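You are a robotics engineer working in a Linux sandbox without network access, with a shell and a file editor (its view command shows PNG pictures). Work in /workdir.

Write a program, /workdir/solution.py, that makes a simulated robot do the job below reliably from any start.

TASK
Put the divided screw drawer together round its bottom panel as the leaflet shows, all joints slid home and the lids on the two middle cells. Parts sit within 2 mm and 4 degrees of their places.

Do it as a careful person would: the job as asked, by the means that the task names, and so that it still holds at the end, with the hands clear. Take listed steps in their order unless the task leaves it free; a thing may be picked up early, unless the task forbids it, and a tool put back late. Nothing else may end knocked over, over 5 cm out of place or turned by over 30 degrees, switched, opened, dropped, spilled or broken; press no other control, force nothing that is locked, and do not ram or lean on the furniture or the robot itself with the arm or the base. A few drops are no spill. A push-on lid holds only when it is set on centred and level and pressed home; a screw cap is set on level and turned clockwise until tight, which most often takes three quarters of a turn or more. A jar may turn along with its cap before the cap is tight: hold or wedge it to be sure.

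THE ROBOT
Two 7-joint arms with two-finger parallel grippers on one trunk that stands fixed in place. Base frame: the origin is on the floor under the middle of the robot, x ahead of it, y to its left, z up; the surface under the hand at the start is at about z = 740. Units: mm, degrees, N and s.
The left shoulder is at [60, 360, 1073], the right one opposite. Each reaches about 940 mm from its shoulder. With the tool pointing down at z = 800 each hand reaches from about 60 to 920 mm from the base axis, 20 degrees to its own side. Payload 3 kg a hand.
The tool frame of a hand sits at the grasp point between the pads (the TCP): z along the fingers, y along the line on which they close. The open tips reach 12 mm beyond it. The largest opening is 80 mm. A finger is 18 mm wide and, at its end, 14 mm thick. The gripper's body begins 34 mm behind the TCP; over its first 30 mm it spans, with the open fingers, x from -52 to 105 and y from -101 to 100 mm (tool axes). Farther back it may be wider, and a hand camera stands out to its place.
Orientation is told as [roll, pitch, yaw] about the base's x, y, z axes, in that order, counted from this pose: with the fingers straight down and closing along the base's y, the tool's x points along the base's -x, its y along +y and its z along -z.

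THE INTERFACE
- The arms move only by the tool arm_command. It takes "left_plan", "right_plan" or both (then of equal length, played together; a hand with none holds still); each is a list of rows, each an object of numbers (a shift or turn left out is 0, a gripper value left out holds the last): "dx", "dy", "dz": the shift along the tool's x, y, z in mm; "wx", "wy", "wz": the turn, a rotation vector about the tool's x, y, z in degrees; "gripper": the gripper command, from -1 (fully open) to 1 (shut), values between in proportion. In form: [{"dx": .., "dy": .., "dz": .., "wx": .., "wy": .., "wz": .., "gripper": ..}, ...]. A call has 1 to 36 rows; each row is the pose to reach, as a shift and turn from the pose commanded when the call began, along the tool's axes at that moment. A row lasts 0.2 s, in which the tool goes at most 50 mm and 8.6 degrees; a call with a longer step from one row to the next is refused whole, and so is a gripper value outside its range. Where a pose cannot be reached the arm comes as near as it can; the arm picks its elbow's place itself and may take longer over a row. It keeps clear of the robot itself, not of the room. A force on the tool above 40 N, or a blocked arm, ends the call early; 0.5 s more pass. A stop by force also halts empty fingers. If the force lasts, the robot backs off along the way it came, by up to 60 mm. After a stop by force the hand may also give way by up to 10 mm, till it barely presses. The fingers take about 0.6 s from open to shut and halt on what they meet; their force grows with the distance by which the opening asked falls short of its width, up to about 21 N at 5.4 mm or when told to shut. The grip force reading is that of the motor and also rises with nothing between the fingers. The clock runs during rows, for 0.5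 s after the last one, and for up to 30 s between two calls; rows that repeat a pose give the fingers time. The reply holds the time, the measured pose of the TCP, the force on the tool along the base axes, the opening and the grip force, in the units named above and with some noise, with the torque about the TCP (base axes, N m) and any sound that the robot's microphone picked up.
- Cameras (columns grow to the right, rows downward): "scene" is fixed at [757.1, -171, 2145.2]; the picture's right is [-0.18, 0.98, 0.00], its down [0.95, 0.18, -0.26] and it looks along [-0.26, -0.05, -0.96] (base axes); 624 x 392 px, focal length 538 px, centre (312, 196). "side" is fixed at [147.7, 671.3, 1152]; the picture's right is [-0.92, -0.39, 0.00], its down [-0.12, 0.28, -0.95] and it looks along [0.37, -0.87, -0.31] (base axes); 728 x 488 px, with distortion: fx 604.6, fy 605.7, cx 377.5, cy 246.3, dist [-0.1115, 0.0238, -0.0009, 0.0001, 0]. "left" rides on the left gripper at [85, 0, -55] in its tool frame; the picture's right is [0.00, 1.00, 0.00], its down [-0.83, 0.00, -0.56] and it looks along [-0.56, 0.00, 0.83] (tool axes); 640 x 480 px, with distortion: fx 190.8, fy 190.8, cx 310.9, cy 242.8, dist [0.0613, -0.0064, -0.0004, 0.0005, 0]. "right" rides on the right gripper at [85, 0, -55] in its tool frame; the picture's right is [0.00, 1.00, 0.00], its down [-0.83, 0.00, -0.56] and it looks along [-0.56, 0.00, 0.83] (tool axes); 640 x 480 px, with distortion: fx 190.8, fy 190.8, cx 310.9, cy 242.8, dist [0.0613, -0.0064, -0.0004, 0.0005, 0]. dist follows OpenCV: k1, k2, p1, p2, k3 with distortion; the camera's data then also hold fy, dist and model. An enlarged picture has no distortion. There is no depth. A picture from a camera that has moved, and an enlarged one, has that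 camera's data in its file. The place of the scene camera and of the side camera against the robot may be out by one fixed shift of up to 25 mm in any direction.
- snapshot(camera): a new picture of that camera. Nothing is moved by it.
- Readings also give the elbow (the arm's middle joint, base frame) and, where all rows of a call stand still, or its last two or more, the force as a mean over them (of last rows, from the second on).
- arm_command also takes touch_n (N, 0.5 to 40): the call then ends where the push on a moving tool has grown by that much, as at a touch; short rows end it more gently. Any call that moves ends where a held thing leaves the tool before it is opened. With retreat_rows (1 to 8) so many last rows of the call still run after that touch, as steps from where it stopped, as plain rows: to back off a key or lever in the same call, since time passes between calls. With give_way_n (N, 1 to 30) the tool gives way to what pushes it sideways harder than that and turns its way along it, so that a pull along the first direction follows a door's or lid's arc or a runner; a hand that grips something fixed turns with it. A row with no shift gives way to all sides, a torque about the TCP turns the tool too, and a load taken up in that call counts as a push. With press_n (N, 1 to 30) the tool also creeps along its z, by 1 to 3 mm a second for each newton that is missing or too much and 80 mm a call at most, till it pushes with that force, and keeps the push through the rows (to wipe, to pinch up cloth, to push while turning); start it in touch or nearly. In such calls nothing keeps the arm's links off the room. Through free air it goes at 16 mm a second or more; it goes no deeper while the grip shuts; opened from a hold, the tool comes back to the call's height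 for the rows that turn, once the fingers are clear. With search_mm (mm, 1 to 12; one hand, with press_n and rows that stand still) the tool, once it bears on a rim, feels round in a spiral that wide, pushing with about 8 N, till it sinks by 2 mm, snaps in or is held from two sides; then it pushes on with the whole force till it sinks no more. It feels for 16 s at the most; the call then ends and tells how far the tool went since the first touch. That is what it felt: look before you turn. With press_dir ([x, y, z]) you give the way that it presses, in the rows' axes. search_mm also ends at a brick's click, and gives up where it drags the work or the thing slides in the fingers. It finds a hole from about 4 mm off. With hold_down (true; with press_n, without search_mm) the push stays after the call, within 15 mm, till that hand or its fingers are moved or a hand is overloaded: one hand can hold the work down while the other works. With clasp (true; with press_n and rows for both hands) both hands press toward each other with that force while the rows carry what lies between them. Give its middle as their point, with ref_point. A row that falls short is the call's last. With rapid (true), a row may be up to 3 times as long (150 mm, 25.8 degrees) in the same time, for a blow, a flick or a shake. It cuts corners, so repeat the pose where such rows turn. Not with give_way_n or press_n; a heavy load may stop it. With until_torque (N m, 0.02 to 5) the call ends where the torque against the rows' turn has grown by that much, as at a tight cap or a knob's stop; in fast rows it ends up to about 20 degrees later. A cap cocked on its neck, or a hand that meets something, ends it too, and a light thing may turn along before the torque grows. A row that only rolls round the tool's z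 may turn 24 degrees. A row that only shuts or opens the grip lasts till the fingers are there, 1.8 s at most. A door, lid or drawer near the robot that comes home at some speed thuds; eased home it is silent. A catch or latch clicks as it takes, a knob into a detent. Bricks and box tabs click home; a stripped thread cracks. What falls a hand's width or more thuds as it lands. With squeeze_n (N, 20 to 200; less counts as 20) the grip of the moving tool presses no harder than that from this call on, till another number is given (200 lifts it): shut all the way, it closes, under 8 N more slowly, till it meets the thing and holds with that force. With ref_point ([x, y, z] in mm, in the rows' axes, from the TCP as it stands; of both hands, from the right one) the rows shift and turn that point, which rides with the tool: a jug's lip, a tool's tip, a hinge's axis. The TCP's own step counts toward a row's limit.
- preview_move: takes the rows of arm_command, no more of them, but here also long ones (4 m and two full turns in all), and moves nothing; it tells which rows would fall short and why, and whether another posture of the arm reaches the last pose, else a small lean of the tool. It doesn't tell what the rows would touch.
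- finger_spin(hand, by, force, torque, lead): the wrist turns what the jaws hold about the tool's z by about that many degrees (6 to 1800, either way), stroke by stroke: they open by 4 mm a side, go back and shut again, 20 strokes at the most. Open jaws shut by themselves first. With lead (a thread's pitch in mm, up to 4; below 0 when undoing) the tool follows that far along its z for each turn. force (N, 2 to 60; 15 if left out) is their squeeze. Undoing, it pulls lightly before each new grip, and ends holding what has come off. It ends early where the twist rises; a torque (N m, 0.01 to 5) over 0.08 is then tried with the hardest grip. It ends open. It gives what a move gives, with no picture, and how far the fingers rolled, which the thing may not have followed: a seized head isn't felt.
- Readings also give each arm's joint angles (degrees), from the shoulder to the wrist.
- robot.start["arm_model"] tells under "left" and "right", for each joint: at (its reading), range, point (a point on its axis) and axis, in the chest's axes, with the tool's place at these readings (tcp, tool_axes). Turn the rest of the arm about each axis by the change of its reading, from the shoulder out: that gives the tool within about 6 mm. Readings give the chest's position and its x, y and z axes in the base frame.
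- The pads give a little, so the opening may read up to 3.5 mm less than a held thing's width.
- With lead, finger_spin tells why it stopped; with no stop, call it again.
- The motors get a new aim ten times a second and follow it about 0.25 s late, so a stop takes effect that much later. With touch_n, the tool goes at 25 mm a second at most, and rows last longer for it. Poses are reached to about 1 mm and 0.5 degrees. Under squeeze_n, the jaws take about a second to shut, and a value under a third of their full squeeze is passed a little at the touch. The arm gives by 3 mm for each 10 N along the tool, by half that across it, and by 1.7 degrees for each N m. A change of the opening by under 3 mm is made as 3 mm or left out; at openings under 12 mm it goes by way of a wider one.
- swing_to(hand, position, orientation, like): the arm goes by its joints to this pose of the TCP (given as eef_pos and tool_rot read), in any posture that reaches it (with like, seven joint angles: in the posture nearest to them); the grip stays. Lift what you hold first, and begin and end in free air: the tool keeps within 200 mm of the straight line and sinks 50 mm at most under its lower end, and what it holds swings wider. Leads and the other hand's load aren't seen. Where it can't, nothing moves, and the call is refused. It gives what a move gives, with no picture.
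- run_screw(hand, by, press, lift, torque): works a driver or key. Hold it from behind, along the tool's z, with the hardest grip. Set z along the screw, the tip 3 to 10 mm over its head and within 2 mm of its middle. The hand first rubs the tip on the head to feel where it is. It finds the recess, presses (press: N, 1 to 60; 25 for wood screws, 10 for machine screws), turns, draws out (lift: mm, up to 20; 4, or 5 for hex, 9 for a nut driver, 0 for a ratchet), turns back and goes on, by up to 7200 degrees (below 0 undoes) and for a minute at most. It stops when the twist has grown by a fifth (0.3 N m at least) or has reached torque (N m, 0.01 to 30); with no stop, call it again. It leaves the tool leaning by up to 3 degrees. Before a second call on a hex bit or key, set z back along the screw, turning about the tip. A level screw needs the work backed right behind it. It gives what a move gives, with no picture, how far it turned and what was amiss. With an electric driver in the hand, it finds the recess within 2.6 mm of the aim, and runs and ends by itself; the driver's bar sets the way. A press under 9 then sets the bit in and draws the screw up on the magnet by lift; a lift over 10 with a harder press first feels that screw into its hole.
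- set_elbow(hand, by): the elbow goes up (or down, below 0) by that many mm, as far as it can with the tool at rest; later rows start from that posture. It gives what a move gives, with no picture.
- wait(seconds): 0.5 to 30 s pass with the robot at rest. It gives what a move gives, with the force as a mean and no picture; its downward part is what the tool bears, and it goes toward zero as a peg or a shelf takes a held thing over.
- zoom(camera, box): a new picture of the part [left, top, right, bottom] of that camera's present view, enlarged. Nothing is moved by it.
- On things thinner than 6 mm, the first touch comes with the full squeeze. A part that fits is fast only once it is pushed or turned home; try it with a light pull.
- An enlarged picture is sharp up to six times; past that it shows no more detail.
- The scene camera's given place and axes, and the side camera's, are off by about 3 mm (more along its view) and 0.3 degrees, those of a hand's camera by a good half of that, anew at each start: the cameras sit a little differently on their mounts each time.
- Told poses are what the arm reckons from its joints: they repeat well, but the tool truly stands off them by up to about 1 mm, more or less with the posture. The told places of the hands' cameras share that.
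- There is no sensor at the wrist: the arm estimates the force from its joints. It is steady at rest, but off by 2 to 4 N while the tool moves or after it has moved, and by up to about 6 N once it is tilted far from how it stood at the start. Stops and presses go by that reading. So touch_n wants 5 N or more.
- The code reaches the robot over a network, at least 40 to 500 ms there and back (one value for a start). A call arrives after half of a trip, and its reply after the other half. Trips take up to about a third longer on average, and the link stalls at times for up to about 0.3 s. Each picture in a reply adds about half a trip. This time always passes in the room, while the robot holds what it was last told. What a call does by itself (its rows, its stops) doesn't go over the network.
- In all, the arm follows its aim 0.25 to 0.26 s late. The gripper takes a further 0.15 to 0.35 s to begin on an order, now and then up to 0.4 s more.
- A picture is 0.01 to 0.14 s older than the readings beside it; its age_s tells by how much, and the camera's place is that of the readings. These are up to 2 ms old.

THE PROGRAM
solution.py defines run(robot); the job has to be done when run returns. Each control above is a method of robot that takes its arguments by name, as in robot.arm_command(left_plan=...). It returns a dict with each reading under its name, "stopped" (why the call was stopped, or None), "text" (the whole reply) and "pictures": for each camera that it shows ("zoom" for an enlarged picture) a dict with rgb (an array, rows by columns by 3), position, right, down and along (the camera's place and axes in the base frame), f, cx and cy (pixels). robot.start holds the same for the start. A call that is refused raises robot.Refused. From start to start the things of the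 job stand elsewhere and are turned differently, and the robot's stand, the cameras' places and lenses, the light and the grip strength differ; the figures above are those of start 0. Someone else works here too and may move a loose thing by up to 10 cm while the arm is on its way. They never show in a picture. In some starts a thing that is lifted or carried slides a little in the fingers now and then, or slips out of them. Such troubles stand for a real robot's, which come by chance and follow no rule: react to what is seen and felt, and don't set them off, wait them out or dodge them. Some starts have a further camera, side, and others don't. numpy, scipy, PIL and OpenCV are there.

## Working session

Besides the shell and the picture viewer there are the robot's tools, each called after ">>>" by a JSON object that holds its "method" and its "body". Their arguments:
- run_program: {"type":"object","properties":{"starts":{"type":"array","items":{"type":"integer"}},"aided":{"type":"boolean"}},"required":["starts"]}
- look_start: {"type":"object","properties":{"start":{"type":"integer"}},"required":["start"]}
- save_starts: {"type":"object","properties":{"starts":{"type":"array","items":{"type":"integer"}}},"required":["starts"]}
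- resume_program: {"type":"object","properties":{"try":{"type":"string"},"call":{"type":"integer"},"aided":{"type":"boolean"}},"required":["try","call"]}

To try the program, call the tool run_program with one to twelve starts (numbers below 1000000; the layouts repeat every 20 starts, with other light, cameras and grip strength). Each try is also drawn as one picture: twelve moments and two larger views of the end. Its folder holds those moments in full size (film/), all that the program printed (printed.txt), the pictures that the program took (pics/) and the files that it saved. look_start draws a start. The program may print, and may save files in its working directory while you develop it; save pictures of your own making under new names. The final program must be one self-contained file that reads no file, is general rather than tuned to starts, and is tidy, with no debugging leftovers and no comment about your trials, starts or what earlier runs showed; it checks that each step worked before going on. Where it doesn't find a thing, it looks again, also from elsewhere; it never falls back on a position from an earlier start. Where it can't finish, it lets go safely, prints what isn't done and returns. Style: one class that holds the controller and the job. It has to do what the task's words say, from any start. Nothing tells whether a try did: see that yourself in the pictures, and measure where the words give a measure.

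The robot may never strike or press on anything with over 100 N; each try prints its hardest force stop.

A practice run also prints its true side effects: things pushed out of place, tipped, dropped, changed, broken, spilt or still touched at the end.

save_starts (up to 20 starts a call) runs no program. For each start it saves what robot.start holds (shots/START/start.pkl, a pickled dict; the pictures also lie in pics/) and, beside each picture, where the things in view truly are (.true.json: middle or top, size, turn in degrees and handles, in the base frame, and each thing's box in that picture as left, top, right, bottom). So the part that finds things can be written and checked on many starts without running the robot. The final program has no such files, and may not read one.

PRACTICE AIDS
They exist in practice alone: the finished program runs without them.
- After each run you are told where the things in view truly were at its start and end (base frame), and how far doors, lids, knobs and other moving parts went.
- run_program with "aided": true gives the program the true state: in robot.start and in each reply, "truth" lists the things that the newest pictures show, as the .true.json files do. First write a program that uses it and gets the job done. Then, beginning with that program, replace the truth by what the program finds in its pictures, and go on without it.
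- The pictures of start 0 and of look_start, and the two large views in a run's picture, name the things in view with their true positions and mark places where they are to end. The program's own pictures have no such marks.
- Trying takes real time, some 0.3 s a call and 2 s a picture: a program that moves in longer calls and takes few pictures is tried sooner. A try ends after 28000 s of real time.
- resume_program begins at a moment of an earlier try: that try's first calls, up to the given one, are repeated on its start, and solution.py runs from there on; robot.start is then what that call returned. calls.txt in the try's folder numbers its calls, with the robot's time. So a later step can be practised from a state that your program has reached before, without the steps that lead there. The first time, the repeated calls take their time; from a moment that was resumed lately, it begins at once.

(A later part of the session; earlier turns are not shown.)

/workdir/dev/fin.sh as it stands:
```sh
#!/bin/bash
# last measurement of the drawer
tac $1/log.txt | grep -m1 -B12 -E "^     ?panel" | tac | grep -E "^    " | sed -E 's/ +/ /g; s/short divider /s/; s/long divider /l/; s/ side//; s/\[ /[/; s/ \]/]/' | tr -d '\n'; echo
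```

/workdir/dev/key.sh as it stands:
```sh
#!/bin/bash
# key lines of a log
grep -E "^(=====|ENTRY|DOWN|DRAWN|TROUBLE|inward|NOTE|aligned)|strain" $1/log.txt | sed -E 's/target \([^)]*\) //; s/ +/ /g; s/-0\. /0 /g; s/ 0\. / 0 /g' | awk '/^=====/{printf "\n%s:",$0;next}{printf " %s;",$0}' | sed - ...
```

>>> {"method": "run_program", "body": {"starts": [5,18], "aided": true}}

```text
start 5: the program ran to its end; ended at 508 s after 352 calls; force stops 0; side effects: none; picture: runs/018_start5/film.png
truly, at the start (base frame, mm): drawer bottom panel middle [539.0, -165.0, 743.0], turned -157.0 degrees; walnut drawer front middle [635.0, -526.0, 784.0], turned -93.0 degrees; drawer back middle [693.0, -529.0, 784.0], turned 87.0 degrees; dovetailed drawer side middle [541.0, 121.0, 784.0], turned 98.0 degrees; long divider middle [519.0, -519.0, 771.0], turned -93.0 degrees; walnut cell lid middle [359.0, -99.0, 752.0], turned 13.0 degrees; dovetailed drawer side middle [598.0, 129.0, 784.0], turned 98.0 degrees; long divider middle [577.0, -522.0, 771.0], turned -93.0 degrees; walnut cell lid middle [356.0, -355.0, 752.0], turned 93.0 degrees; short divider middle [369.0, 96.0, 771.0], turned -82.0 degrees; short divider middle [426.0, 104.0, 771.0], turned -82.0 degrees; short divider middle [483.0, 113.0, 771.0], turned -82.0 degrees; five-slot stand middle [483.0, 113.0, 752.0], turned -82.0 degrees; screw drawer leaflet middle [836.0, -121.0, 873.0], turned -87.0 degrees; four-slot stand middle [606.0, -524.0, 752.0], turned -93.0 degrees
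truly, at the end (base frame, mm): drawer bottom panel middle [539.0, -165.0, 743.0], turned -157.0 degrees; walnut drawer front middle [505.0, -88.0, 776.0], turned -157.0 degrees; drawer back middle [572.0, -244.0, 776.0], turned 23.0 degrees; dovetailed drawer side middle [639.0, -123.0, 776.0], turned 113.0 degrees; long divider middle [528.0, -142.0, 769.0], turned -157.0 degrees; walnut cell lid middle [359.0, -99.0, 752.0], turned 13.0 degrees; dovetailed drawer side middle [438.0, -209.0, 776.0], turned -67.0 degrees; long divider middle [549.0, -191.0, 769.0], turned -157.0 degrees; walnut cell lid middle [356.0, -355.0, 752.0], turned 93.0 degrees; short divider middle [587.0, -145.0, 769.0], turned -67.0 degrees; short divider middle [538.0, -166.0, 769.0], turned -67.0 degrees; short divider middle [489.0, -187.0, 769.0], turned -67.0 degrees; five-slot stand middle [481.0, 112.0, 752.0], turned -82.0 degrees; hold-down arm middle [392.0, 649.0, 768.0], turned -90.0 degrees; hold-down arm middle [464.0, 649.0, 768.0], turned -90.0 degrees; clamp board middle [500.0, 655.0, 747.0], turned -90.0 degrees
lid 1 the part is not where it was

start 18: the program ran to its end; ended at 373 s after 261 calls; force stops 0; side effects: dr short1 is still touched; picture: runs/018_start18/film.png
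truly, at the start (base frame, mm): drawer bottom panel middle [540.0, -143.0, 743.0], turned -114.0 degrees; walnut drawer front middle [587.0, -529.0, 784.0], turned -96.0 degrees; drawer back middle [645.0, -536.0, 784.0], turned 84.0 degrees; dovetailed drawer side middle [555.0, 121.0, 784.0], turned 94.0 degrees; long divider middle [472.0, -516.0, 771.0], turned -96.0 degrees; walnut cell lid middle [342.0, -104.0, 752.0], turned -86.0 degrees; dovetailed drawer side middle [613.0, 125.0, 784.0], turned 94.0 degrees; long divider middle [530.0, -523.0, 771.0], turned -96.0 degrees; walnut cell lid middle [323.0, -421.0, 752.0], turned 103.0 degrees; short divider middle [381.0, 109.0, 771.0], turned -86.0 degrees; short divider middle [439.0, 113.0, 771.0], turned -86.0 degrees; short divider middle [497.0, 117.0, 771.0], turned -86.0 degrees; five-slot stand middle [497.0, 117.0, 752.0], turned -86.0 degrees; screw drawer leaflet middle [802.0, -149.0, 873.0], turned -89.0 degrees; four-slot stand middle [559.0, -526.0, 752.0], turned -96.0 degrees; backer insert middle [558.0, 655.0, 760.0], turned -86.0 degrees
truly, at the end (base frame, mm): drawer bottom panel middle [540.0, -143.0, 743.0], turned -114.0 degrees; walnut drawer front middle [463.0, -110.0, 776.0], turned -114.0 degrees; drawer back middle [617.0, -178.0, 776.0], turned 66.0 degrees; dovetailed drawer side middle [583.0, -43.0, 776.0], turned 156.0 degrees; long divider middle [472.0, -516.0, 771.0], turned -96.0 degrees; walnut cell lid middle [342.0, -104.0, 752.0], turned -86.0 degrees; dovetailed drawer side middle [496.0, -243.0, 776.0], turned -24.0 degrees; long divider middle [530.0, -523.0, 771.0], turned -96.0 degrees; walnut cell lid middle [323.0, -421.0, 752.0], turned 103.0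 degrees; short divider middle [562.0, -95.0, 769.0], turned -24.0 degrees; short divider middle [531.0, -140.0, 803.0], turned -23.0 degrees; short divider middle [497.0, 117.0, 771.0], turned -86.0 degrees; screw drawer leaflet middle [802.0, -149.0, 873.0], turned -89.0 degrees; five-slot stand middle [497.0, 117.0, 752.0], turned -86.0 degrees; four-slot stand middle [558.0, -526.0, 752.0], turned -96.0 degrees
short divider 2 it does not slide home
```

```bash
cd /workdir; for s in 5 18; do dev/key.sh runs/018_start$s | sed -E 's/aligned \[[^]]*\];//g; s/strain [0-9.]+;//g' | tail -n +9; dev/fin.sh runs/018_start$s; done
```

```text
long divider 1:    ENTRY [ 0.47 0.21 -6.6 0.45 0.54 -3.34]; DOWN [-0.09 0.1 -3.13 -0.1 0.43 -1.35] -1.96;
long divider 2:    ENTRY [ 0.41 -0.3 -5.39 0.41 -0.22 -4.11]; DOWN [-0.17 0.21 -1.72 -0.17 0.29 -1.18] -1.38;
lid 1: TROUBLE the part is not where it was;
 panel [0.13 -0.13 -0. 0.13 -0.11 -0.] front [-0.11 -0.02 0.1 -0.11 -0.08 0.11] left [-0.22 -0.3 0.03 -0.22 -0.33 -0.06] right [-0.37 -0.23 -0.08 -0.37 -0.3 -0.14] back [-0.08 -0.27 0.38 -0.08 -0.07 0.4] s1 [-0.02 -0.37 0.3 -0.02 -0.33 -0.05] s2 [0.11 -0.18 -0.24 0.11 -0.23 0.19] s3 [-0.03 -0.16 -0.21 -0.03 -0.19 -0.02] l1 [-0.23 0.37 0.01 -0.23 -0.11 -0.34] l2 [-0.41 0.12 0.38 -0.41 -0.08 -0.52]
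 panel [0.87 -0.21 -0. 0.87 0.17 -0.] front [0.42 -0.1 -0.32 0.41 0.6 0.23] left [0.55 -0.01 -0.48 0.55 0. -0.11] right [-0.13 0.77 0.36 -0.13 0.42 -0.09] back [-0.5 -0.07 -0.31 -0.5 -0.27 -0.86] s1 [0.26 0.01 0.39 0.26 -0.27 -0.18]
```

```bash
cd /workdir; ls; ls dev dev/src; wc -l dev/src/*.py dev/*.py; cat dev/build.sh
```

```text
dev
pics
runs
shots
solution.py
start0
truth_all.txt
dev:
__pycache__
brief.sh
build.sh
dbg.py
fin.sh
harness.py
job.py
key.sh
layouts.py
lib.py
mock.py
mont.py
plot.py
rect.py
src
src_v1
t1.py
t2.py
t3.py
t4.py
t5.py

dev/src:
a_geometry.py
b_vision.py
c_plan.py
d_job.py
   194 dev/src/a_geometry.py
   288 dev/src/b_vision.py
   148 dev/src/c_plan.py
   382 dev/src/d_job.py
    42 dev/dbg.py
    34 dev/harness.py
  1012 dev/job.py
    23 dev/layouts.py
    56 dev/lib.py
   116 dev/mock.py
    13 dev/mont.py
    19 dev/plot.py
    24 dev/rect.py
    17 dev/t1.py
    12 dev/t2.py
    14 dev/t3.py
    30 dev/t4.py
    12 dev/t5.py
  2436 total
#!/bin/bash
cat /workdir/dev/src/*.py > /workdir/dev/job.py
```

```bash
cd /workdir; cat dev/src/a_geometry.py; cat dev/src/b_vision.py
```

```text
"""Puts the divided screw drawer together round its bottom panel.

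All lengths are in mm and all angles in degrees. A pose is a 4 x 4 matrix. A board's own frame lies in its
middle: x along it, y through it towards the inside of the drawer, z up.
"""
from itertools import product
from types import SimpleNamespace as Record

import cv2
import numpy as np
from scipy.spatial.transform import Rotation

TABLE = 740.0
SHOULDER = {"left": np.array([60.0, 360.0]), "right": np.array([60.0, -360.0])}
OTHER = {"left": "right", "right": "left"}


# ---------------------------------------------------------------- poses

def pose(x=0.0, y=0.0, z=0.0, yaw=0.0, pitch=0.0, roll=0.0):
    T = np.eye(4)
    T[:3, :3] = Rotation.from_euler("xyz", [roll, pitch, yaw], degrees=True).as_matrix()
    T[:3, 3] = x, y, z
    return T


DOWN = pose(pitch=180)


def to_pose(step):
    """The pose of a shift and a rotation vector."""
    T = pose(*step[:3])
    T[:3, :3] = Rotation.from_rotvec(np.array(step[3:], float), degrees=True).as_matrix()
    return T


def to_step(T):
    return np.r_[T[:3, 3], Rotation.from_matrix(T[:3, :3]).as_rotvec(degrees=True)]


def inv(T):
    return np.linalg.inv(T)


def adjoint(T):
    """Carries a small step from the frame T into the frame in which T is given."""
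    R = T[:3, :3]
    return np.block([[R, np.radians(np.cross(T[:3, 3], R.T).T)], [0 * R, R]])


def apply(T, points):
    return np.asarray(points, float) @ T[:3, :3].T + T[:3, 3]


def unit(v):
    return v / (np.linalg.norm(v, axis=-1, keepdims=True) + 1e-12)


def wrap(angle, period=360.0):
    return (angle + period / 2) % period - period / 2


def yaw_of(T):
    return np.degrees(np.arctan2(T[1, 0], T[0, 0]))


def tilt_of(T):
    return np.degrees(np.arccos(np.clip(T[2, 2], -1, 1)))


def levelled(T, z=None):
    return pose(T[0, 3], T[1, 3], T[2, 3] if z is None else z, yaw_of(T))


def raised(T, by):
    return pose(z=by) @ T


# ---------------------------------------------------------------- the parts' shapes

ROUNDING = 0.5


def prism_edges(outline, axis, low, high):
    """Convex edges of a counter-clockwise outline drawn out along an axis: both ends and both faces' normals."""
    def lift(q, h):
        return np.insert(np.asarray(q, float), axis, h)

    ring = np.array(outline, float)
    way = unit(np.roll(ring, -1, 0) - ring)
    out = np.c_[way[:, 1], -way[:, 0]]
    edges = []
    for i, q in enumerate(ring):
        nxt = ring[(i + 1) % len(ring)]
        for h, sign in ((low, -1), (high, 1)):
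            edges.append((lift(q, h), lift(nxt, h), lift((0, 0), sign), lift(out[i], 0)))
        if way[i - 1] @ out[i] > 0.3:
            edges.append((lift(q, low), lift(q, high), lift(out[i - 1], 0), lift(out[i], 0)))
    return edges


def notched(half_x, half_y, notches=()):
    """A rectangle with notches (middle, mouth, floor, depth) in its +y side."""
    ring = [(-half_x, -half_y), (half_x, -half_y), (half_x, half_y)]
    for x, mouth, floor, depth in sorted(notches, reverse=True):
        ring += [(x + mouth / 2, half_y), (x + floor / 2, half_y - depth),
                 (x - floor / 2, half_y - depth), (x - mouth / 2, half_y)]
    return ring + [(-half_x, half_y)]


def slotted(half_x, xs):
    """A divider's profile: chamfered corners, and slots from the upper edge to the middle."""
    end, flat = half_x, half_x - 1.3
    ring = [(-end, -21.7), (-flat, -23), (flat, -23), (end, -21.7), (end, 21.7), (flat, 23)]
    for x in sorted(xs, reverse=True):
        ring += [(x + 4.4, 23), (x + 3.4, 22), (x + 3.4, 0), (x - 3.4, 0), (x - 3.4, 22), (x - 4.4, 23)]
    return np.array(ring + [(-flat, 23), (-end, 21.7)])


def make_shape(size, edges, solids=None):
    """Points a millimetre apart on the edges, with their directions and faces, and boxes that hide things."""
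    rows = []
    for a, b, n1, n2 in edges:
        length = np.linalg.norm(b - a)
        for s in np.linspace(0.8, length - 0.8, int(length)) if length > 2.5 else ():
            rows.append((a + (b - a) * s / length - ROUNDING * (n1 + n2) / (1 + n1 @ n2), (b - a) / length, n1, n2))
    points, along, n1, n2 = np.array(rows).transpose(1, 0, 2)
    half = np.array(size, float) / 2
    corners = np.array(list(product((-1, 1), repeat=3))) * half
    solids = [np.array(s, float) for s in solids or [(-half, half)]]
    return Record(half=half, corners=corners, points=points, along=along, n1=n1, n2=n2, solids=solids)


def make_shapes():
    def dados(*xs):
        return [(x, 6.8, 6.8, 3.4) for x in xs]

    def block(x, y, z):
        return make_shape((x, y, z), prism_edges(notched(x / 2, y / 2), 2, -z / 2, z / 2))

    sockets = [(x, 7.7, 10.7, 7.3) for x in (-109, 109)]
    wall = make_shape((254, 16, 72), prism_edges(notched(127, 8, dados(-53, 0, 53) + sockets), 2, -36, 36))
    tongue = np.array([(76, -3.25), (83, -4.7), (83, 4.7), (76, 3.25)])
    side = make_shape((166, 12, 72), prism_edges(notched(76, 6, dados(-26.5, 26.5)), 2, -36, 36)
                      + prism_edges(tongue, 2, -27, 33) + prism_edges(-tongue, 2, -27, 33),
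                      [((-76, -6, -36), (76, 6, 36)), ((-83, -3.3, -27), (83, 3.3, 33))])
    short = make_shape((159, 6, 46), prism_edges(slotted(79.5, (-26.5, 26.5)), 1, -3, 3))
    long = make_shape((212, 6, 46), prism_edges(-slotted(106, (-53, 0, 53)), 1, -3, 3))
    lid = make_shape((52, 52, 25), prism_edges(notched(26, 26), 2, -5.5, -1.5)
                     + prism_edges(notched(23, 23), 2, -12.5, -5.5),
                     [((-26, -26, -5.5), (26, 26, -1.5)), ((-23, -23, -12.5), (23, 23, -5)),
                      ((-7, -7, -2), (7, 7, 13))])
    return {"front": wall, "back": wall, "side": side, "short": short, "long": long, "lid": lid,
            "panel": block(215, 162, 6), "stand4": block(100, 224, 24), "stand5": block(100, 282, 24)}


SHAPES = make_shapes()

# What the stands hold: kind, place across the stand, turn.
RACKS = {"stand4": [("long", -87, 0), ("long", -29, 0), ("front", 29, 0), ("back", 87, 180)],
         "stand5": [("short", -116, 0), ("short", -58, 0), ("short", 0, 0), ("side", 58, 180), ("side", 116, 180)]}
SLOT_FLOOR = 8.0


def thing(kind, T):
    return Record(kind=kind, shape=SHAPES[kind], T=T)


def rack(kind):
    """A stand at the origin with its boards."""
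    return [thing(kind, pose(z=TABLE + 12))] + [
        thing(k, pose(0, y, TABLE + SLOT_FLOOR + SHAPES[k].half[2], turn)) for k, y, turn in RACKS[kind]]


def solids_of(things):
    return [(t.T, s) for t in things for s in t.shape.solids]


def hand_outline(tool, gap):
    """Boxes that cover what a hand's camera sees of its own hand."""
    g = gap / 2
    boxes = [((-55, -110, -100), (26, 110, -31))]
    for lo, hi in (((-11, g - 0.5, -13), (11, g + 16, 14)), ((-12, g + 3, -24), (12, g + 30, 2)),
                   ((-14, g + 6, -40), (14, g + 42, -12))):
        boxes += [(lo, hi), ((lo[0], -hi[1], lo[2]), (hi[0], -lo[1], hi[2]))]
    return [(tool, np.array(b, float)) for b in boxes]


def hand_points(gap):
    """Points on the underside of a hand, in the tool's frame."""
    points = [(x, y, -34) for x in np.linspace(-52, 105, 18) for y in np.linspace(-101, 101, 22)]
    for x, side, (y, z) in product((-9, 0, 9), (-1, 1), ((0, 12), (7, 12), (14, 12), (21, 0), (26, -8), (36, -15))):
        points.append((x, side * (gap / 2 + y), z))
    return np.array(points)


# ---------------------------------------------------------------- pictures

def make_view(picture, hand, tool, gap):
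    told = np.eye(4)
    told[:3, :3] = Rotation.from_matrix(np.array([picture[k] for k in ("right", "down", "along")]).T).as_matrix()
    told[:3, 3] = picture["position"]
    image = cv2.GaussianBlur(np.asarray(picture["rgb"], np.float32), (0, 0), 0.8)
    return Record(image=image, told=told, camera=told, hand=hand, tool=tool, gap=gap, f=picture["f"],
                  centre=np.array([picture["cx"], picture["cy"]]) - 0.5, dist=picture.get("dist"))


def project(view, points):
    """Pixel places of points; those behind the camera land far outside the picture."""
    q = apply(inv(view.camera), points)
    x = np.clip(q[..., :2] / np.maximum(q[..., 2:], 1e-3), -2.5, 2.5)
    if view.dist is not None:
        r2 = np.minimum((x * x).sum(-1, keepdims=True), 5.0)
        x = x * (1 + view.dist[0] * r2 + view.dist[1] * r2 * r2)
    return np.where(q[..., 2:] > 1, x * view.f + view.centre, -1e4)


def hidden(eye, points, solids):
    """Which points lie behind one of the boxes."""
    out = np.zeros(len(points), bool)
    for T, (lo, hi) in solids:
        back = inv(T)
        start = apply(back, eye)
        ray = apply(back, points) - start + 1e-9
        a, b = (lo + 0.4 - start) / ray, (hi - 0.4 - start) / ray
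        enter, leave = np.minimum(a, b).max(1), np.maximum(a, b).min(1)
        out |= (enter < leave) & (enter < 1) & (leave > 0)
    return out


def in_sight(view, points, solids=(), border=3):
    uv = project(view, points)
    seen = ((uv > border) & (uv < np.array(view.image.shape[1::-1]) - 1 - border)).all(1)
    seen[seen] = ~hidden(view.camera[:3, 3], points[seen], list(solids) + hand_outline(view.tool, view.gap))
    return seen


def sample(view, uv):
    uv = uv.astype(np.float32)
    return cv2.remap(view.image, uv[..., 0], uv[..., 1], cv2.INTER_CUBIC, borderMode=cv2.BORDER_REPLICATE)


def is_mat(rgb):
    """From 0 to 1: how much a colour is the green of the mat."""
    return np.clip((np.log((rgb[..., 1] + 4) / (np.maximum(rgb[..., 0], 0) + 4)) - 0.12) / 0.14, 0, 1)


# ---------------------------------------------------------------- fitting shapes to the edges in pictures

def trace(views, things, others, reach, top_only):
    """Looks across the things' visible edges, `reach` mm to both sides, for steps in colour."""
    solids = solids_of(list(things) + list(others))
    slots = np.arange(-20, 21)
    found = []
    for (number, view), t in product(enumerate(views), things):
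        eye, R = view.camera[:3, 3], t.T[:3, :3]
        points, along = apply(t.T, t.shape.points), t.shape.along @ R.T
        n1, n2, ray = t.shape.n1 @ R.T, t.shape.n2 @ R.T, unit(eye - points)
        f1, f2 = (n1 * ray).sum(1), (n2 * ray).sum(1)
        top = ((n1[:, 2] > 0.6) & (f1 > 0)) | ((n2[:, 2] > 0.6) & (f2 > 0))
        keep = top if top_only else top | (np.maximum(f1, f2) > 0.02)
        across = unit(np.cross(along, ray))
        middle = unit(n1 + n2)
        rim = across * np.sign((across * middle).sum(1, keepdims=True))
        points = points + ROUNDING * np.where((f1 * f2 < 0)[:, None], rim, middle)
        for side in (-1.0, 1.0):
            keep[keep] = in_sight(view, (points + side * across + 3 * ray)[keep], solids, 5)
        keep[keep] = in_sight(view, points[keep], solids, 5)
        if not keep.any():
            continue
        points, along, across = points[keep], along[keep], across[keep]
        uv = project(view, points)
        way, slide = project(view, points + across) - uv, project(view, points + along) - uv
        pixel = 1 / np.linalg.norm(way, axis=1)
        step = np.maximum(pixel, reach / 19)
        line = uv[:, None] + (way * step[:, None])[:, None] * slots[:, None]
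        profile = sum(sample(view, line + k * unit(slide)[:, None]) for k in (-1.2, 0, 1.2)) / 3
        slope = np.sqrt((np.diff(profile, axis=1) ** 2).mean(2))
        a, b, c = slope[:, :-2], slope[:, 1:-1], slope[:, 2:]
        peak = (b > a) & (b >= c)
        offset = (slots[1:-2] + 0.5 + np.where(peak, (a - c) / (2 * (a - 2 * b + c) - 1e-6), 0)) * step[:, None]
        excess = np.maximum(b - 1.2 - 0.12 * b.max(1, keepdims=True), 0)
        aloft = (f1 * f2 < 0)[keep] & (points[:, 2] > TABLE + 30)
        weight = np.where(aloft, 1.0, np.where(top[keep], 0.7, 0.2)) * np.minimum(np.linalg.norm(slide, axis=1), 1)
        found.append((points, across, pixel, step, offset, peak * excess / (excess + 6), weight,
                      np.full(len(points), number)))
    if not found:
        return None
    names = "points", "across", "pixel", "step", "offset", "strength", "weight", "view"
    return Record(**{name: np.concatenate(column) for name, column in zip(names, zip(*found))})


def leverage(edges, frame):
    """How far each edge point moves across its edge for a small step of the frame."""
    across = edges.across @ frame[:3, :3]
    return np.c_[across, np.radians(np.cross(apply(inv(frame), edges.points), across))]


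def best_shift(edges, J, window):
    """Tries all steps within the window and gives the one that puts the most edges on steps in colour."""
    grain = np.median(edges.step)
    axes = [np.linspace(-w, w, 2 * int(min(12, np.ceil(w * np.abs(j).max() / grain))) + 1) for w, j in zip(window, J.T)]
    steps = np.array(list(product(*axes)))
    blurred = cv2.GaussianBlur(edges.strength, (7, 1), 1.1)
    rare = np.abs(J) / (np.abs(J).mean(0) + 1e-6)
    weight = edges.weight * np.clip(rare[:, np.array(window) > 0].max(1), 1, 3)
    pick = np.arange(0, len(J), len(J) // 1500 + 1)
    slot = np.rint(steps @ (J[pick] / edges.step[pick, None]).T + 18.5).astype(int)
    return steps[np.argmax(blurred[pick, np.clip(slot, 0, 37)] @ weight[pick])]


def settle(edges, J, sigma, step, done, gates):
    """Robust least squares for the step; `done` is the way already gone from the prior, whose spread is sigma."""
    prior = 1 / np.maximum(np.array(sigma, float), 1e-5) ** 2
    noise = 15 * (0.1 ** 2 + (0.25 * edges.pixel) ** 2)
    for gate in gates:
        width = gate * np.hypot(0.7 * edges.step, 0.15)
        pull = edges.strength * np.exp(-0.5 * ((edges.offset - (J @ step)[:, None]) / width[:, None]) ** 2)
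        total = pull.sum(1)
        trust = total / (total + 0.06)
        weight = edges.weight * trust / noise
        info = (J.T * weight) @ J + np.diag(prior)
        step = np.linalg.solve(info, (J.T * weight) @ ((pull * edges.offset).sum(1) / (total + 1e-9)) - prior * done)
    return Record(step=step, support=np.average(trust, weights=edges.weight + 1e-9), seen=edges.weight.sum(),
                  spread=np.sqrt(np.diag(np.linalg.inv(info))))


def fit(views, things, others=(), sigma=(20, 20, 0, 0, 0, 10), window=(0,) * 6, frame=None, top_only=True):
    """The rigid motion of the things, searched within the window along the frame's axes, that fits the pictures.

    The result holds the motion (in the base frame), the share of the edges that the pictures support and how
    much edge was in sight. The things themselves are left where they are.
    """
    frame = things[0].T if frame is None else frame
    done, result = np.zeros(6), None
    size = max(np.linalg.norm(apply(inv(frame) @ t.T, t.shape.corners), axis=1).max() for t in things)
    for first in (True, False, False):
        here = frame @ to_pose(done)
        moved = [thing(t.kind, here @ inv(frame) @ t.T) for t in things]
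        search = first and any(window)
        reach = np.linalg.norm(window[:3]) + np.radians(max(window[3:])) * size if search else 2.0
        edges = trace(views, moved, others, reach, top_only and not search)
        if edges is None or len(edges.points) < 12:
            return Record(motion=np.eye(4), step=np.zeros(6), support=0.0, seen=0.0, spread=np.full(6, 99.0))
        J = leverage(edges, here)
        start = best_shift(edges, J, window) if search else np.zeros(6)
        result = settle(edges, J, sigma, start, done, (2.5, 2, 1.5, 1.2, 1, 1) if first else (1.5, 1.2, 1, 1))
        done = to_step(to_pose(done) @ to_pose(result.step))
    result.step, result.motion = done, frame @ to_pose(done) @ inv(frame)
    return result


def fit_mount(views, panel, others):
    """The error of a hand camera's told pose, and the panel's pose, from pictures of the panel."""
    done = np.zeros(12)
    sigma = (10, 10, 0, 0, 0, 5) + (2.5,) * 3 + (0.3,) * 3
    for reach, gates in ((8, (8, 6, 4, 3, 2)), (3, (3, 2, 1.5, 1)), (2, (1.5, 1, 1))):
        for view in views:
            view.camera = view.told @ to_pose(done[6:])
        here = panel.T @ to_pose(done[:6])
        edges = trace(views, [thing("panel", here)], others, reach, True)
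        if edges is None:
            return None
        J = np.c_[leverage(edges, here), np.zeros((len(edges.points), 6))]
        for number, view in enumerate(views):
            J[edges.view == number, 6:] = -leverage(edges, view.camera)[edges.view == number]
        result = settle(edges, J, sigma, np.zeros(12), done, gates)
        done += result.step
    result.mount, result.T = to_pose(done[6:]), panel.T @ to_pose(done[:6])
    return result


# ---------------------------------------------------------------- searching the table

CELL = 2.0
MAP_ORIGIN = np.array([60.0, -1000.0])
MAP_SHAPE = (520, 860)


def plan_view(views, z):
    """The pictures laid flat at height z: where mat shows, what is seen at all, and the direction of edges."""
    grid = np.dstack([*(MAP_ORIGIN[:, None, None] + CELL * np.indices(MAP_SHAPE)), np.full(MAP_SHAPE, z)])
    mat, count, field = (np.zeros(MAP_SHAPE, kind) for kind in (np.float32, np.float32, np.complex64))
    for view in views:
        coarse = grid[::4, ::4]
        seen = in_sight(view, coarse.reshape(-1, 3)).reshape(coarse.shape[:2])
        seen &= unit(view.camera[:3, 3] - coarse)[..., 2] > 0.45
        seen = cv2.erode(seen.astype(np.uint8), np.ones((3, 3))).repeat(4, 0).repeat(4, 1)
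        flat = sample(view, project(view, grid))
        slope = (cv2.Sobel(flat, -1, 0, 1) + 1j * cv2.Sobel(flat, -1, 1, 0)) / 8
        turn = (slope ** 2).mean(2)
        field += seen * turn / (np.abs(turn) + 25)
        mat = np.maximum(mat, seen * is_mat(flat))
        count += seen
    field /= np.maximum(count, 1)
    field = np.dstack([cv2.GaussianBlur(f, (0, 0), 1.1) for f in (field.real.copy(), field.imag.copy())])
    return Record(mat=mat, seen=count > 0, field=field)


def map_cells(points):
    cells = np.rint((np.asarray(points)[..., :2] - MAP_ORIGIN) / CELL).astype(int)
    return tuple(np.moveaxis(np.clip(cells, 0, np.array(MAP_SHAPE) - 1), -1, 0))


def top_face(t, count):
    """Points round the thing's upper face, and their outward directions."""
    lo, hi = t.shape.solids[0]
    up = np.argmax(np.abs(t.T[2, :3]))
    points, normals = [], []
    for axis, end in product((k for k in range(3) if k != up), (0, 1)):
        run = 3 - up - axis
        n = int(np.clip((hi[run] - lo[run]) / 20, 1, count))
        for s in (np.arange(n) + 0.5) / n:
            q = np.zeros(3)
            q[[up, axis, run]] = (hi if t.T[2, up] > 0 else lo)[up], (lo, hi)[end][axis], lo[run] + s * (hi - lo)[run]
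            points.append(q)
            normals.append(np.eye(3)[axis] * (2 * end - 1))
    return apply(t.T, points), np.array(normals) @ t.T[:3, :3].T


def scan(plans, things, allowed, yaws, count, on_mat=True):
    """The likeliest places on the table for a group of things given at the origin; plans(z) is a plan view."""
    points, normals = (np.concatenate(c) for c in zip(*(top_face(t, 5) for t in things)))
    ring = points + 9 * normals
    ring = ring[~hidden_from_above(ring, things)]
    rows, columns = np.nonzero(allowed[80:-80, 80:-80])
    if not len(rows):
        return []
    lo, hi = np.array([rows.min(), columns.min()]) + 80, np.array([rows.max(), columns.max()]) + 81

    def cut(layer, point):
        i, j = np.clip(np.rint(point[:2] / CELL).astype(int), -80, 80)
        return layer[lo[0] + i:hi[0] + i:2, lo[1] + j:hi[1] + j:2]

    scores = []
    for yaw in yaws:
        turn, score = pose(yaw=yaw), 0
        for p, n in zip(apply(turn, points), apply(turn, normals)):
            plan = plans(round(p[2]))
            field = cut(plan.field, p)
            score = score + (1.5 * (field[..., 0] * (n[0] ** 2 - n[1] ** 2) + field[..., 1] * (2 * n[0] * n[1]))
                             - cut(plan.mat, p - 3 * n)) / len(points)
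        for p in apply(turn, ring) if on_mat else ():
            score += cut(plans(round(points[:, 2].min())).mat, p) / len(ring)
        scores.append(np.where(cut(allowed, np.zeros(2)), score, -9))
    scores, found = np.array(scores), []
    for _ in range(count):
        k, i, j = np.unravel_index(np.argmax(scores), scores.shape)
        found.append((scores[k, i, j], pose(*(MAP_ORIGIN + CELL * (lo + 2 * np.array([i, j]))), 0, yaws[k])))
        scores[np.abs(wrap(np.array(yaws) - yaws[k])) < 20, max(i - 4, 0):i + 5, max(j - 4, 0):j + 5] = -9
    return found


def hidden_from_above(points, things, margin=4.0):
    out = np.zeros(len(points), bool)
    for t in things:
        local = apply(inv(t.T), np.c_[points[:, :2], np.full(len(points), t.T[2, 3])])
        out |= (np.abs(local) < t.shape.half + margin).all(1)
    return out


def footprint(corners):
    cover = np.zeros(MAP_SHAPE, np.uint8)
    return cv2.fillConvexPoly(cover, cv2.convexHull(np.column_stack(map_cells(corners)[::-1]).astype(np.int32)), 1) > 0


def widened(layer, margin):
    size = 2 * round(margin / CELL) + 1
    return cv2.dilate(layer, cv2.getStructuringElement(cv2.MORPH_ELLIPSE, (size, size)))


def height_map(ground, things, margin=4.0):
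    """The height of the ground with the things on it, each made wider by the margin."""
    heights = ground.copy()
    for T, solid in solids_of(things):
        corners = apply(T, list(product(*solid.T)))
        heights = np.maximum(heights, footprint(corners) * np.float32(corners[:, 2].max()))
    return widened(heights, margin)


def above(heights, points, clearance=0.5):
    return (points[..., 2] > heights[map_cells(points)] + clearance).all(-1)
```

```bash
cd /workdir; cat dev/src/c_plan.py
```

```text
# ---------------------------------------------------------------- the leaflet

def leaflet():
    """The steps in their order. A step's place is given in the panel's frame; each of its joints is a point and a
    direction in which the part has to agree with one that is already there."""
    X, Y = (1, 0), (0, 1)
    steps = []

    def add(name, kind, x, y, z, yaw, joints):
        steps.append(Record(name=name, kind=kind, place=pose(x, y, z - 3, yaw), joints=joints))

    def both(*ends):
        return [(owner, point, way) for owner, point in ends for way in (X, Y)]

    add("front", "front", 0, -84.5, 36, 0, both(("panel", (-107, -81)), ("panel", (107, -81))))
    for name, s in (("left side", -1), ("right side", 1)):
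        add(name, "side", 109 * s, 0, 36, 90 * s, both(("front", (109 * s, -80))) + [("front", (109 * s, 80), X)])
    add("back", "back", 0, 84.5, 36, 180, both(("left side", (-109, 80)), ("right side", (109, 80))))
    for i in (-1, 0, 1):
        add(f"short divider {i + 2}", "short", 53 * i, 0, 29, 90,
            both(("front", (53 * i, -78)), ("back", (53 * i, 78))))
    for i, y in enumerate((-26.5, 26.5)):
        add(f"long divider {i + 1}", "long", 0, y, 29, 0, both(("left side", (-105, y)), ("right side", (105, y))))
    for i, x in enumerate((-26.5, 26.5)):
        add(f"lid {i + 1}", "lid", x, 0, 57.5, 0,
            [(f"short divider {i + 1 + k}", (x, y), X) for k in (0, 1) for y in (-20, 20)]
            + [(f"long divider {1 + k}", (x + dx, 0), Y) for k in (0, 1) for dx in (-20, 20)])
    return steps


STEPS = leaflet()
PLACES = {"panel": np.eye(4), **{step.name: step.place for step in STEPS}}
THICKNESS = {"front": 16, "back": 16, "side": 12, "short": 6, "long": 6, "lid": 13}
SYMMETRY = {"short": 180, "long": 180, "panel": 180, "lid": 90}

# Where the fingers take a part, in its own frame: along it and above its middle.
GRIPS = {"front": (0, 26), "back": (0, 26), "side": (10, 26), "short": (10, 17), "long": (34, 17), "lid": (0, 12)}

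# How far above its place a part is when its joints first meet, and when the last of them has begun.
ENTRY = {"front": (7, 7), "back": (72, 69), "side": (72, 63), "short": (66, 66), "long": (66, 66), "lid": (7, 7)}
WALLS = "front", "left side", "right side", "back"

# A little to the safe side of edges that have no lead-in, along and through the part.
BIAS = {"front": (0, -0.6), "back": (0, -0.3), "left side": (-0.3, 0), "right side": (0.3, 0)}

# Where to try next when a part does not go in: along it, through it and turned.
ACROSS = [(0, y, yaw) for y, yaw in ((0, 0), (0, 0), (0.45, 0), (-0.45, 0), (0, 0.3), (0, -0.3), (0.8, 0), (-0.8, 0))]
TRIES = {"front": [(0, 0, 0)], "side": ACROSS, "short": ACROSS, "long": ACROSS,
         "back": [(x, y, 0) for y in (0, -0.5) for x in (0, 0.45, -0.45, 0)],
         "lid": [(0, 0, 0)] * 2 + [(r * np.cos(a), r * np.sin(a), 0) for r in (0.6, 1.1) for a in np.arange(6) * 2.1 + r]}


def joint_target(step, built):
    """The pose that best meets the step's joints as the built parts really stand."""
    frames = {name: levelled(built[name].T @ inv(PLACES[name]), TABLE + 3) for name, _, _ in step.joints}
    frame = frames[step.joints[0][0]]
    rows, gaps = [], []
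    for name, (x, y), (u, v) in step.joints:
        there = apply(inv(frame) @ frames[name], (x, y, 0))
        rows.append((u, v, np.radians(x * v - y * u)))
        gaps.append((there[0] - x) * u + (there[1] - y) * v)
    shift = np.linalg.lstsq(np.array(rows, float), np.array(gaps), rcond=None)[0]
    return frame @ pose(shift[0], shift[1], 0, shift[2]) @ step.place, np.abs(np.array(rows) @ shift - gaps).max()


def end_errors(part, place):
    """Where the two ends of the part's underside are, seen from where they should be."""
    x, _, z = part.shape.half
    ends = np.array([(-x, 0, -z), (x, 0, -z)])
    return apply(inv(place) @ part.T, ends) - ends


# ---------------------------------------------------------------- reach

REACH = 310.0, 785.0
WRIST_MIDDLE = {"left": -45.0, "right": 45.0}
WRIST_RANGE = 164.0
PARK = {"left": pose(400, 560, 1060) @ DOWN, "right": pose(400, -600, 1060) @ DOWN}


def heading(tool):
    """The tool's turn about the vertical, and the lean that remains."""
    x, y, z, w = Rotation.from_matrix((tool @ DOWN)[:3, :3]).as_quat()
    yaw = np.degrees(2 * np.arctan2(z, w))
    return yaw, to_step(pose(yaw=-yaw) @ tool @ DOWN)[3:]


def bearing(hand, tool):
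    x, y = tool[:2, 3] - SHOULDER[hand]
    return np.degrees(np.arctan2(y, x))


def wrist_turn(hand, tool):
    """How far the last joint is from the middle of its range."""
    return wrap(heading(tool)[0] - bearing(hand, tool) - WRIST_MIDDLE[hand])


def stretch(hand, tool):
    """The level distance from the shoulder to the wrist."""
    return np.linalg.norm(apply(tool, (0, 0, -200))[:2] - SHOULDER[hand])


def within_reach(hand, point, margin=20.0):
    """The point, drawn towards the shoulder or pushed from it as far as the arm needs."""
    out = np.asarray(point[:2]) - SHOULDER[hand]
    return SHOULDER[hand] + unit(out) * np.clip(np.linalg.norm(out), REACH[0] + 2 * margin, REACH[1] - margin)


def straight(hand, start, end, shift, turn):
    """Poses on the straight way between two tool poses; the wrist turns the way that its range allows."""
    yaws = [wrist_turn(hand, T) + bearing(hand, T) + WRIST_MIDDLE[hand] for T in (start, end)]
    if abs(wrap(yaws[1] - yaws[0])) < 12:
        yaws[1] = yaws[0] + wrap(yaws[1] - yaws[0])
    a, b = (np.r_[T[:3, 3], yaw, heading(T)[1]] for T, yaw in zip((start, end), yaws))
    count = int(np.ceil(max(np.linalg.norm(b[:3] - a[:3]) / shift, np.linalg.norm(b[3:] - a[3:]) / turn, 0.5)))
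    return [pose(*q[:4]) @ to_pose(np.r_[0, 0, 0, q[4:]]) @ DOWN for q in np.linspace(a, b, count + 1)[1:]]


def grips_for(kind):
    """The ways to hold a part, each with its cost: the part's pose in the tool's frame."""
    along, up = GRIPS[kind]
    if kind == "lid":
        return [(2 * lean + flip % 90, inv(pose(0, 0, up + lean / 10, flip, lean) @ DOWN))
                for flip in range(0, 360, 45) for lean in (0, 15, 28)]
    return [(3 * abs(aside), inv(pose(yaw=flip) @ pose(-along - aside, 0, up) @ DOWN))
            for flip in (0, 180) for aside in ((0, 45) if kind == "long" else (0, 25))]


def carries(kind, start, end, heights):
    """The hands and grips that can take a part from start to end, the most comfortable first."""
    options = []
    fingers = hand_points(THICKNESS[kind] + 16)
    for cost, grip in grips_for(kind):
        taking = start @ inv(grip)
        if not above(heights, apply(taking, fingers)):
            continue
        for hand, turn in product(SHOULDER, range(0, 360, SYMMETRY.get(kind, 360))):
            tools = taking, end @ pose(yaw=turn) @ inv(grip)
            spans = np.array([stretch(hand, T) for T in tools])
            strain = np.maximum(REACH[0] - spans, 0).sum() + 3 * np.maximum(spans - REACH[1], 0).sum()
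            if strain < 55:
                twist = [abs(wrist_turn(hand, T)) for T in tools]
                if max(twist) < WRIST_RANGE - 6:
                    comfort = cost + 4 * strain + max(twist) + 0.2 * sum(twist) + 0.4 * spans.sum()
                    options.append(Record(cost=comfort, hand=hand, grip=grip, turn=turn, tools=tools))
    return sorted(options, key=lambda option: option.cost)
```

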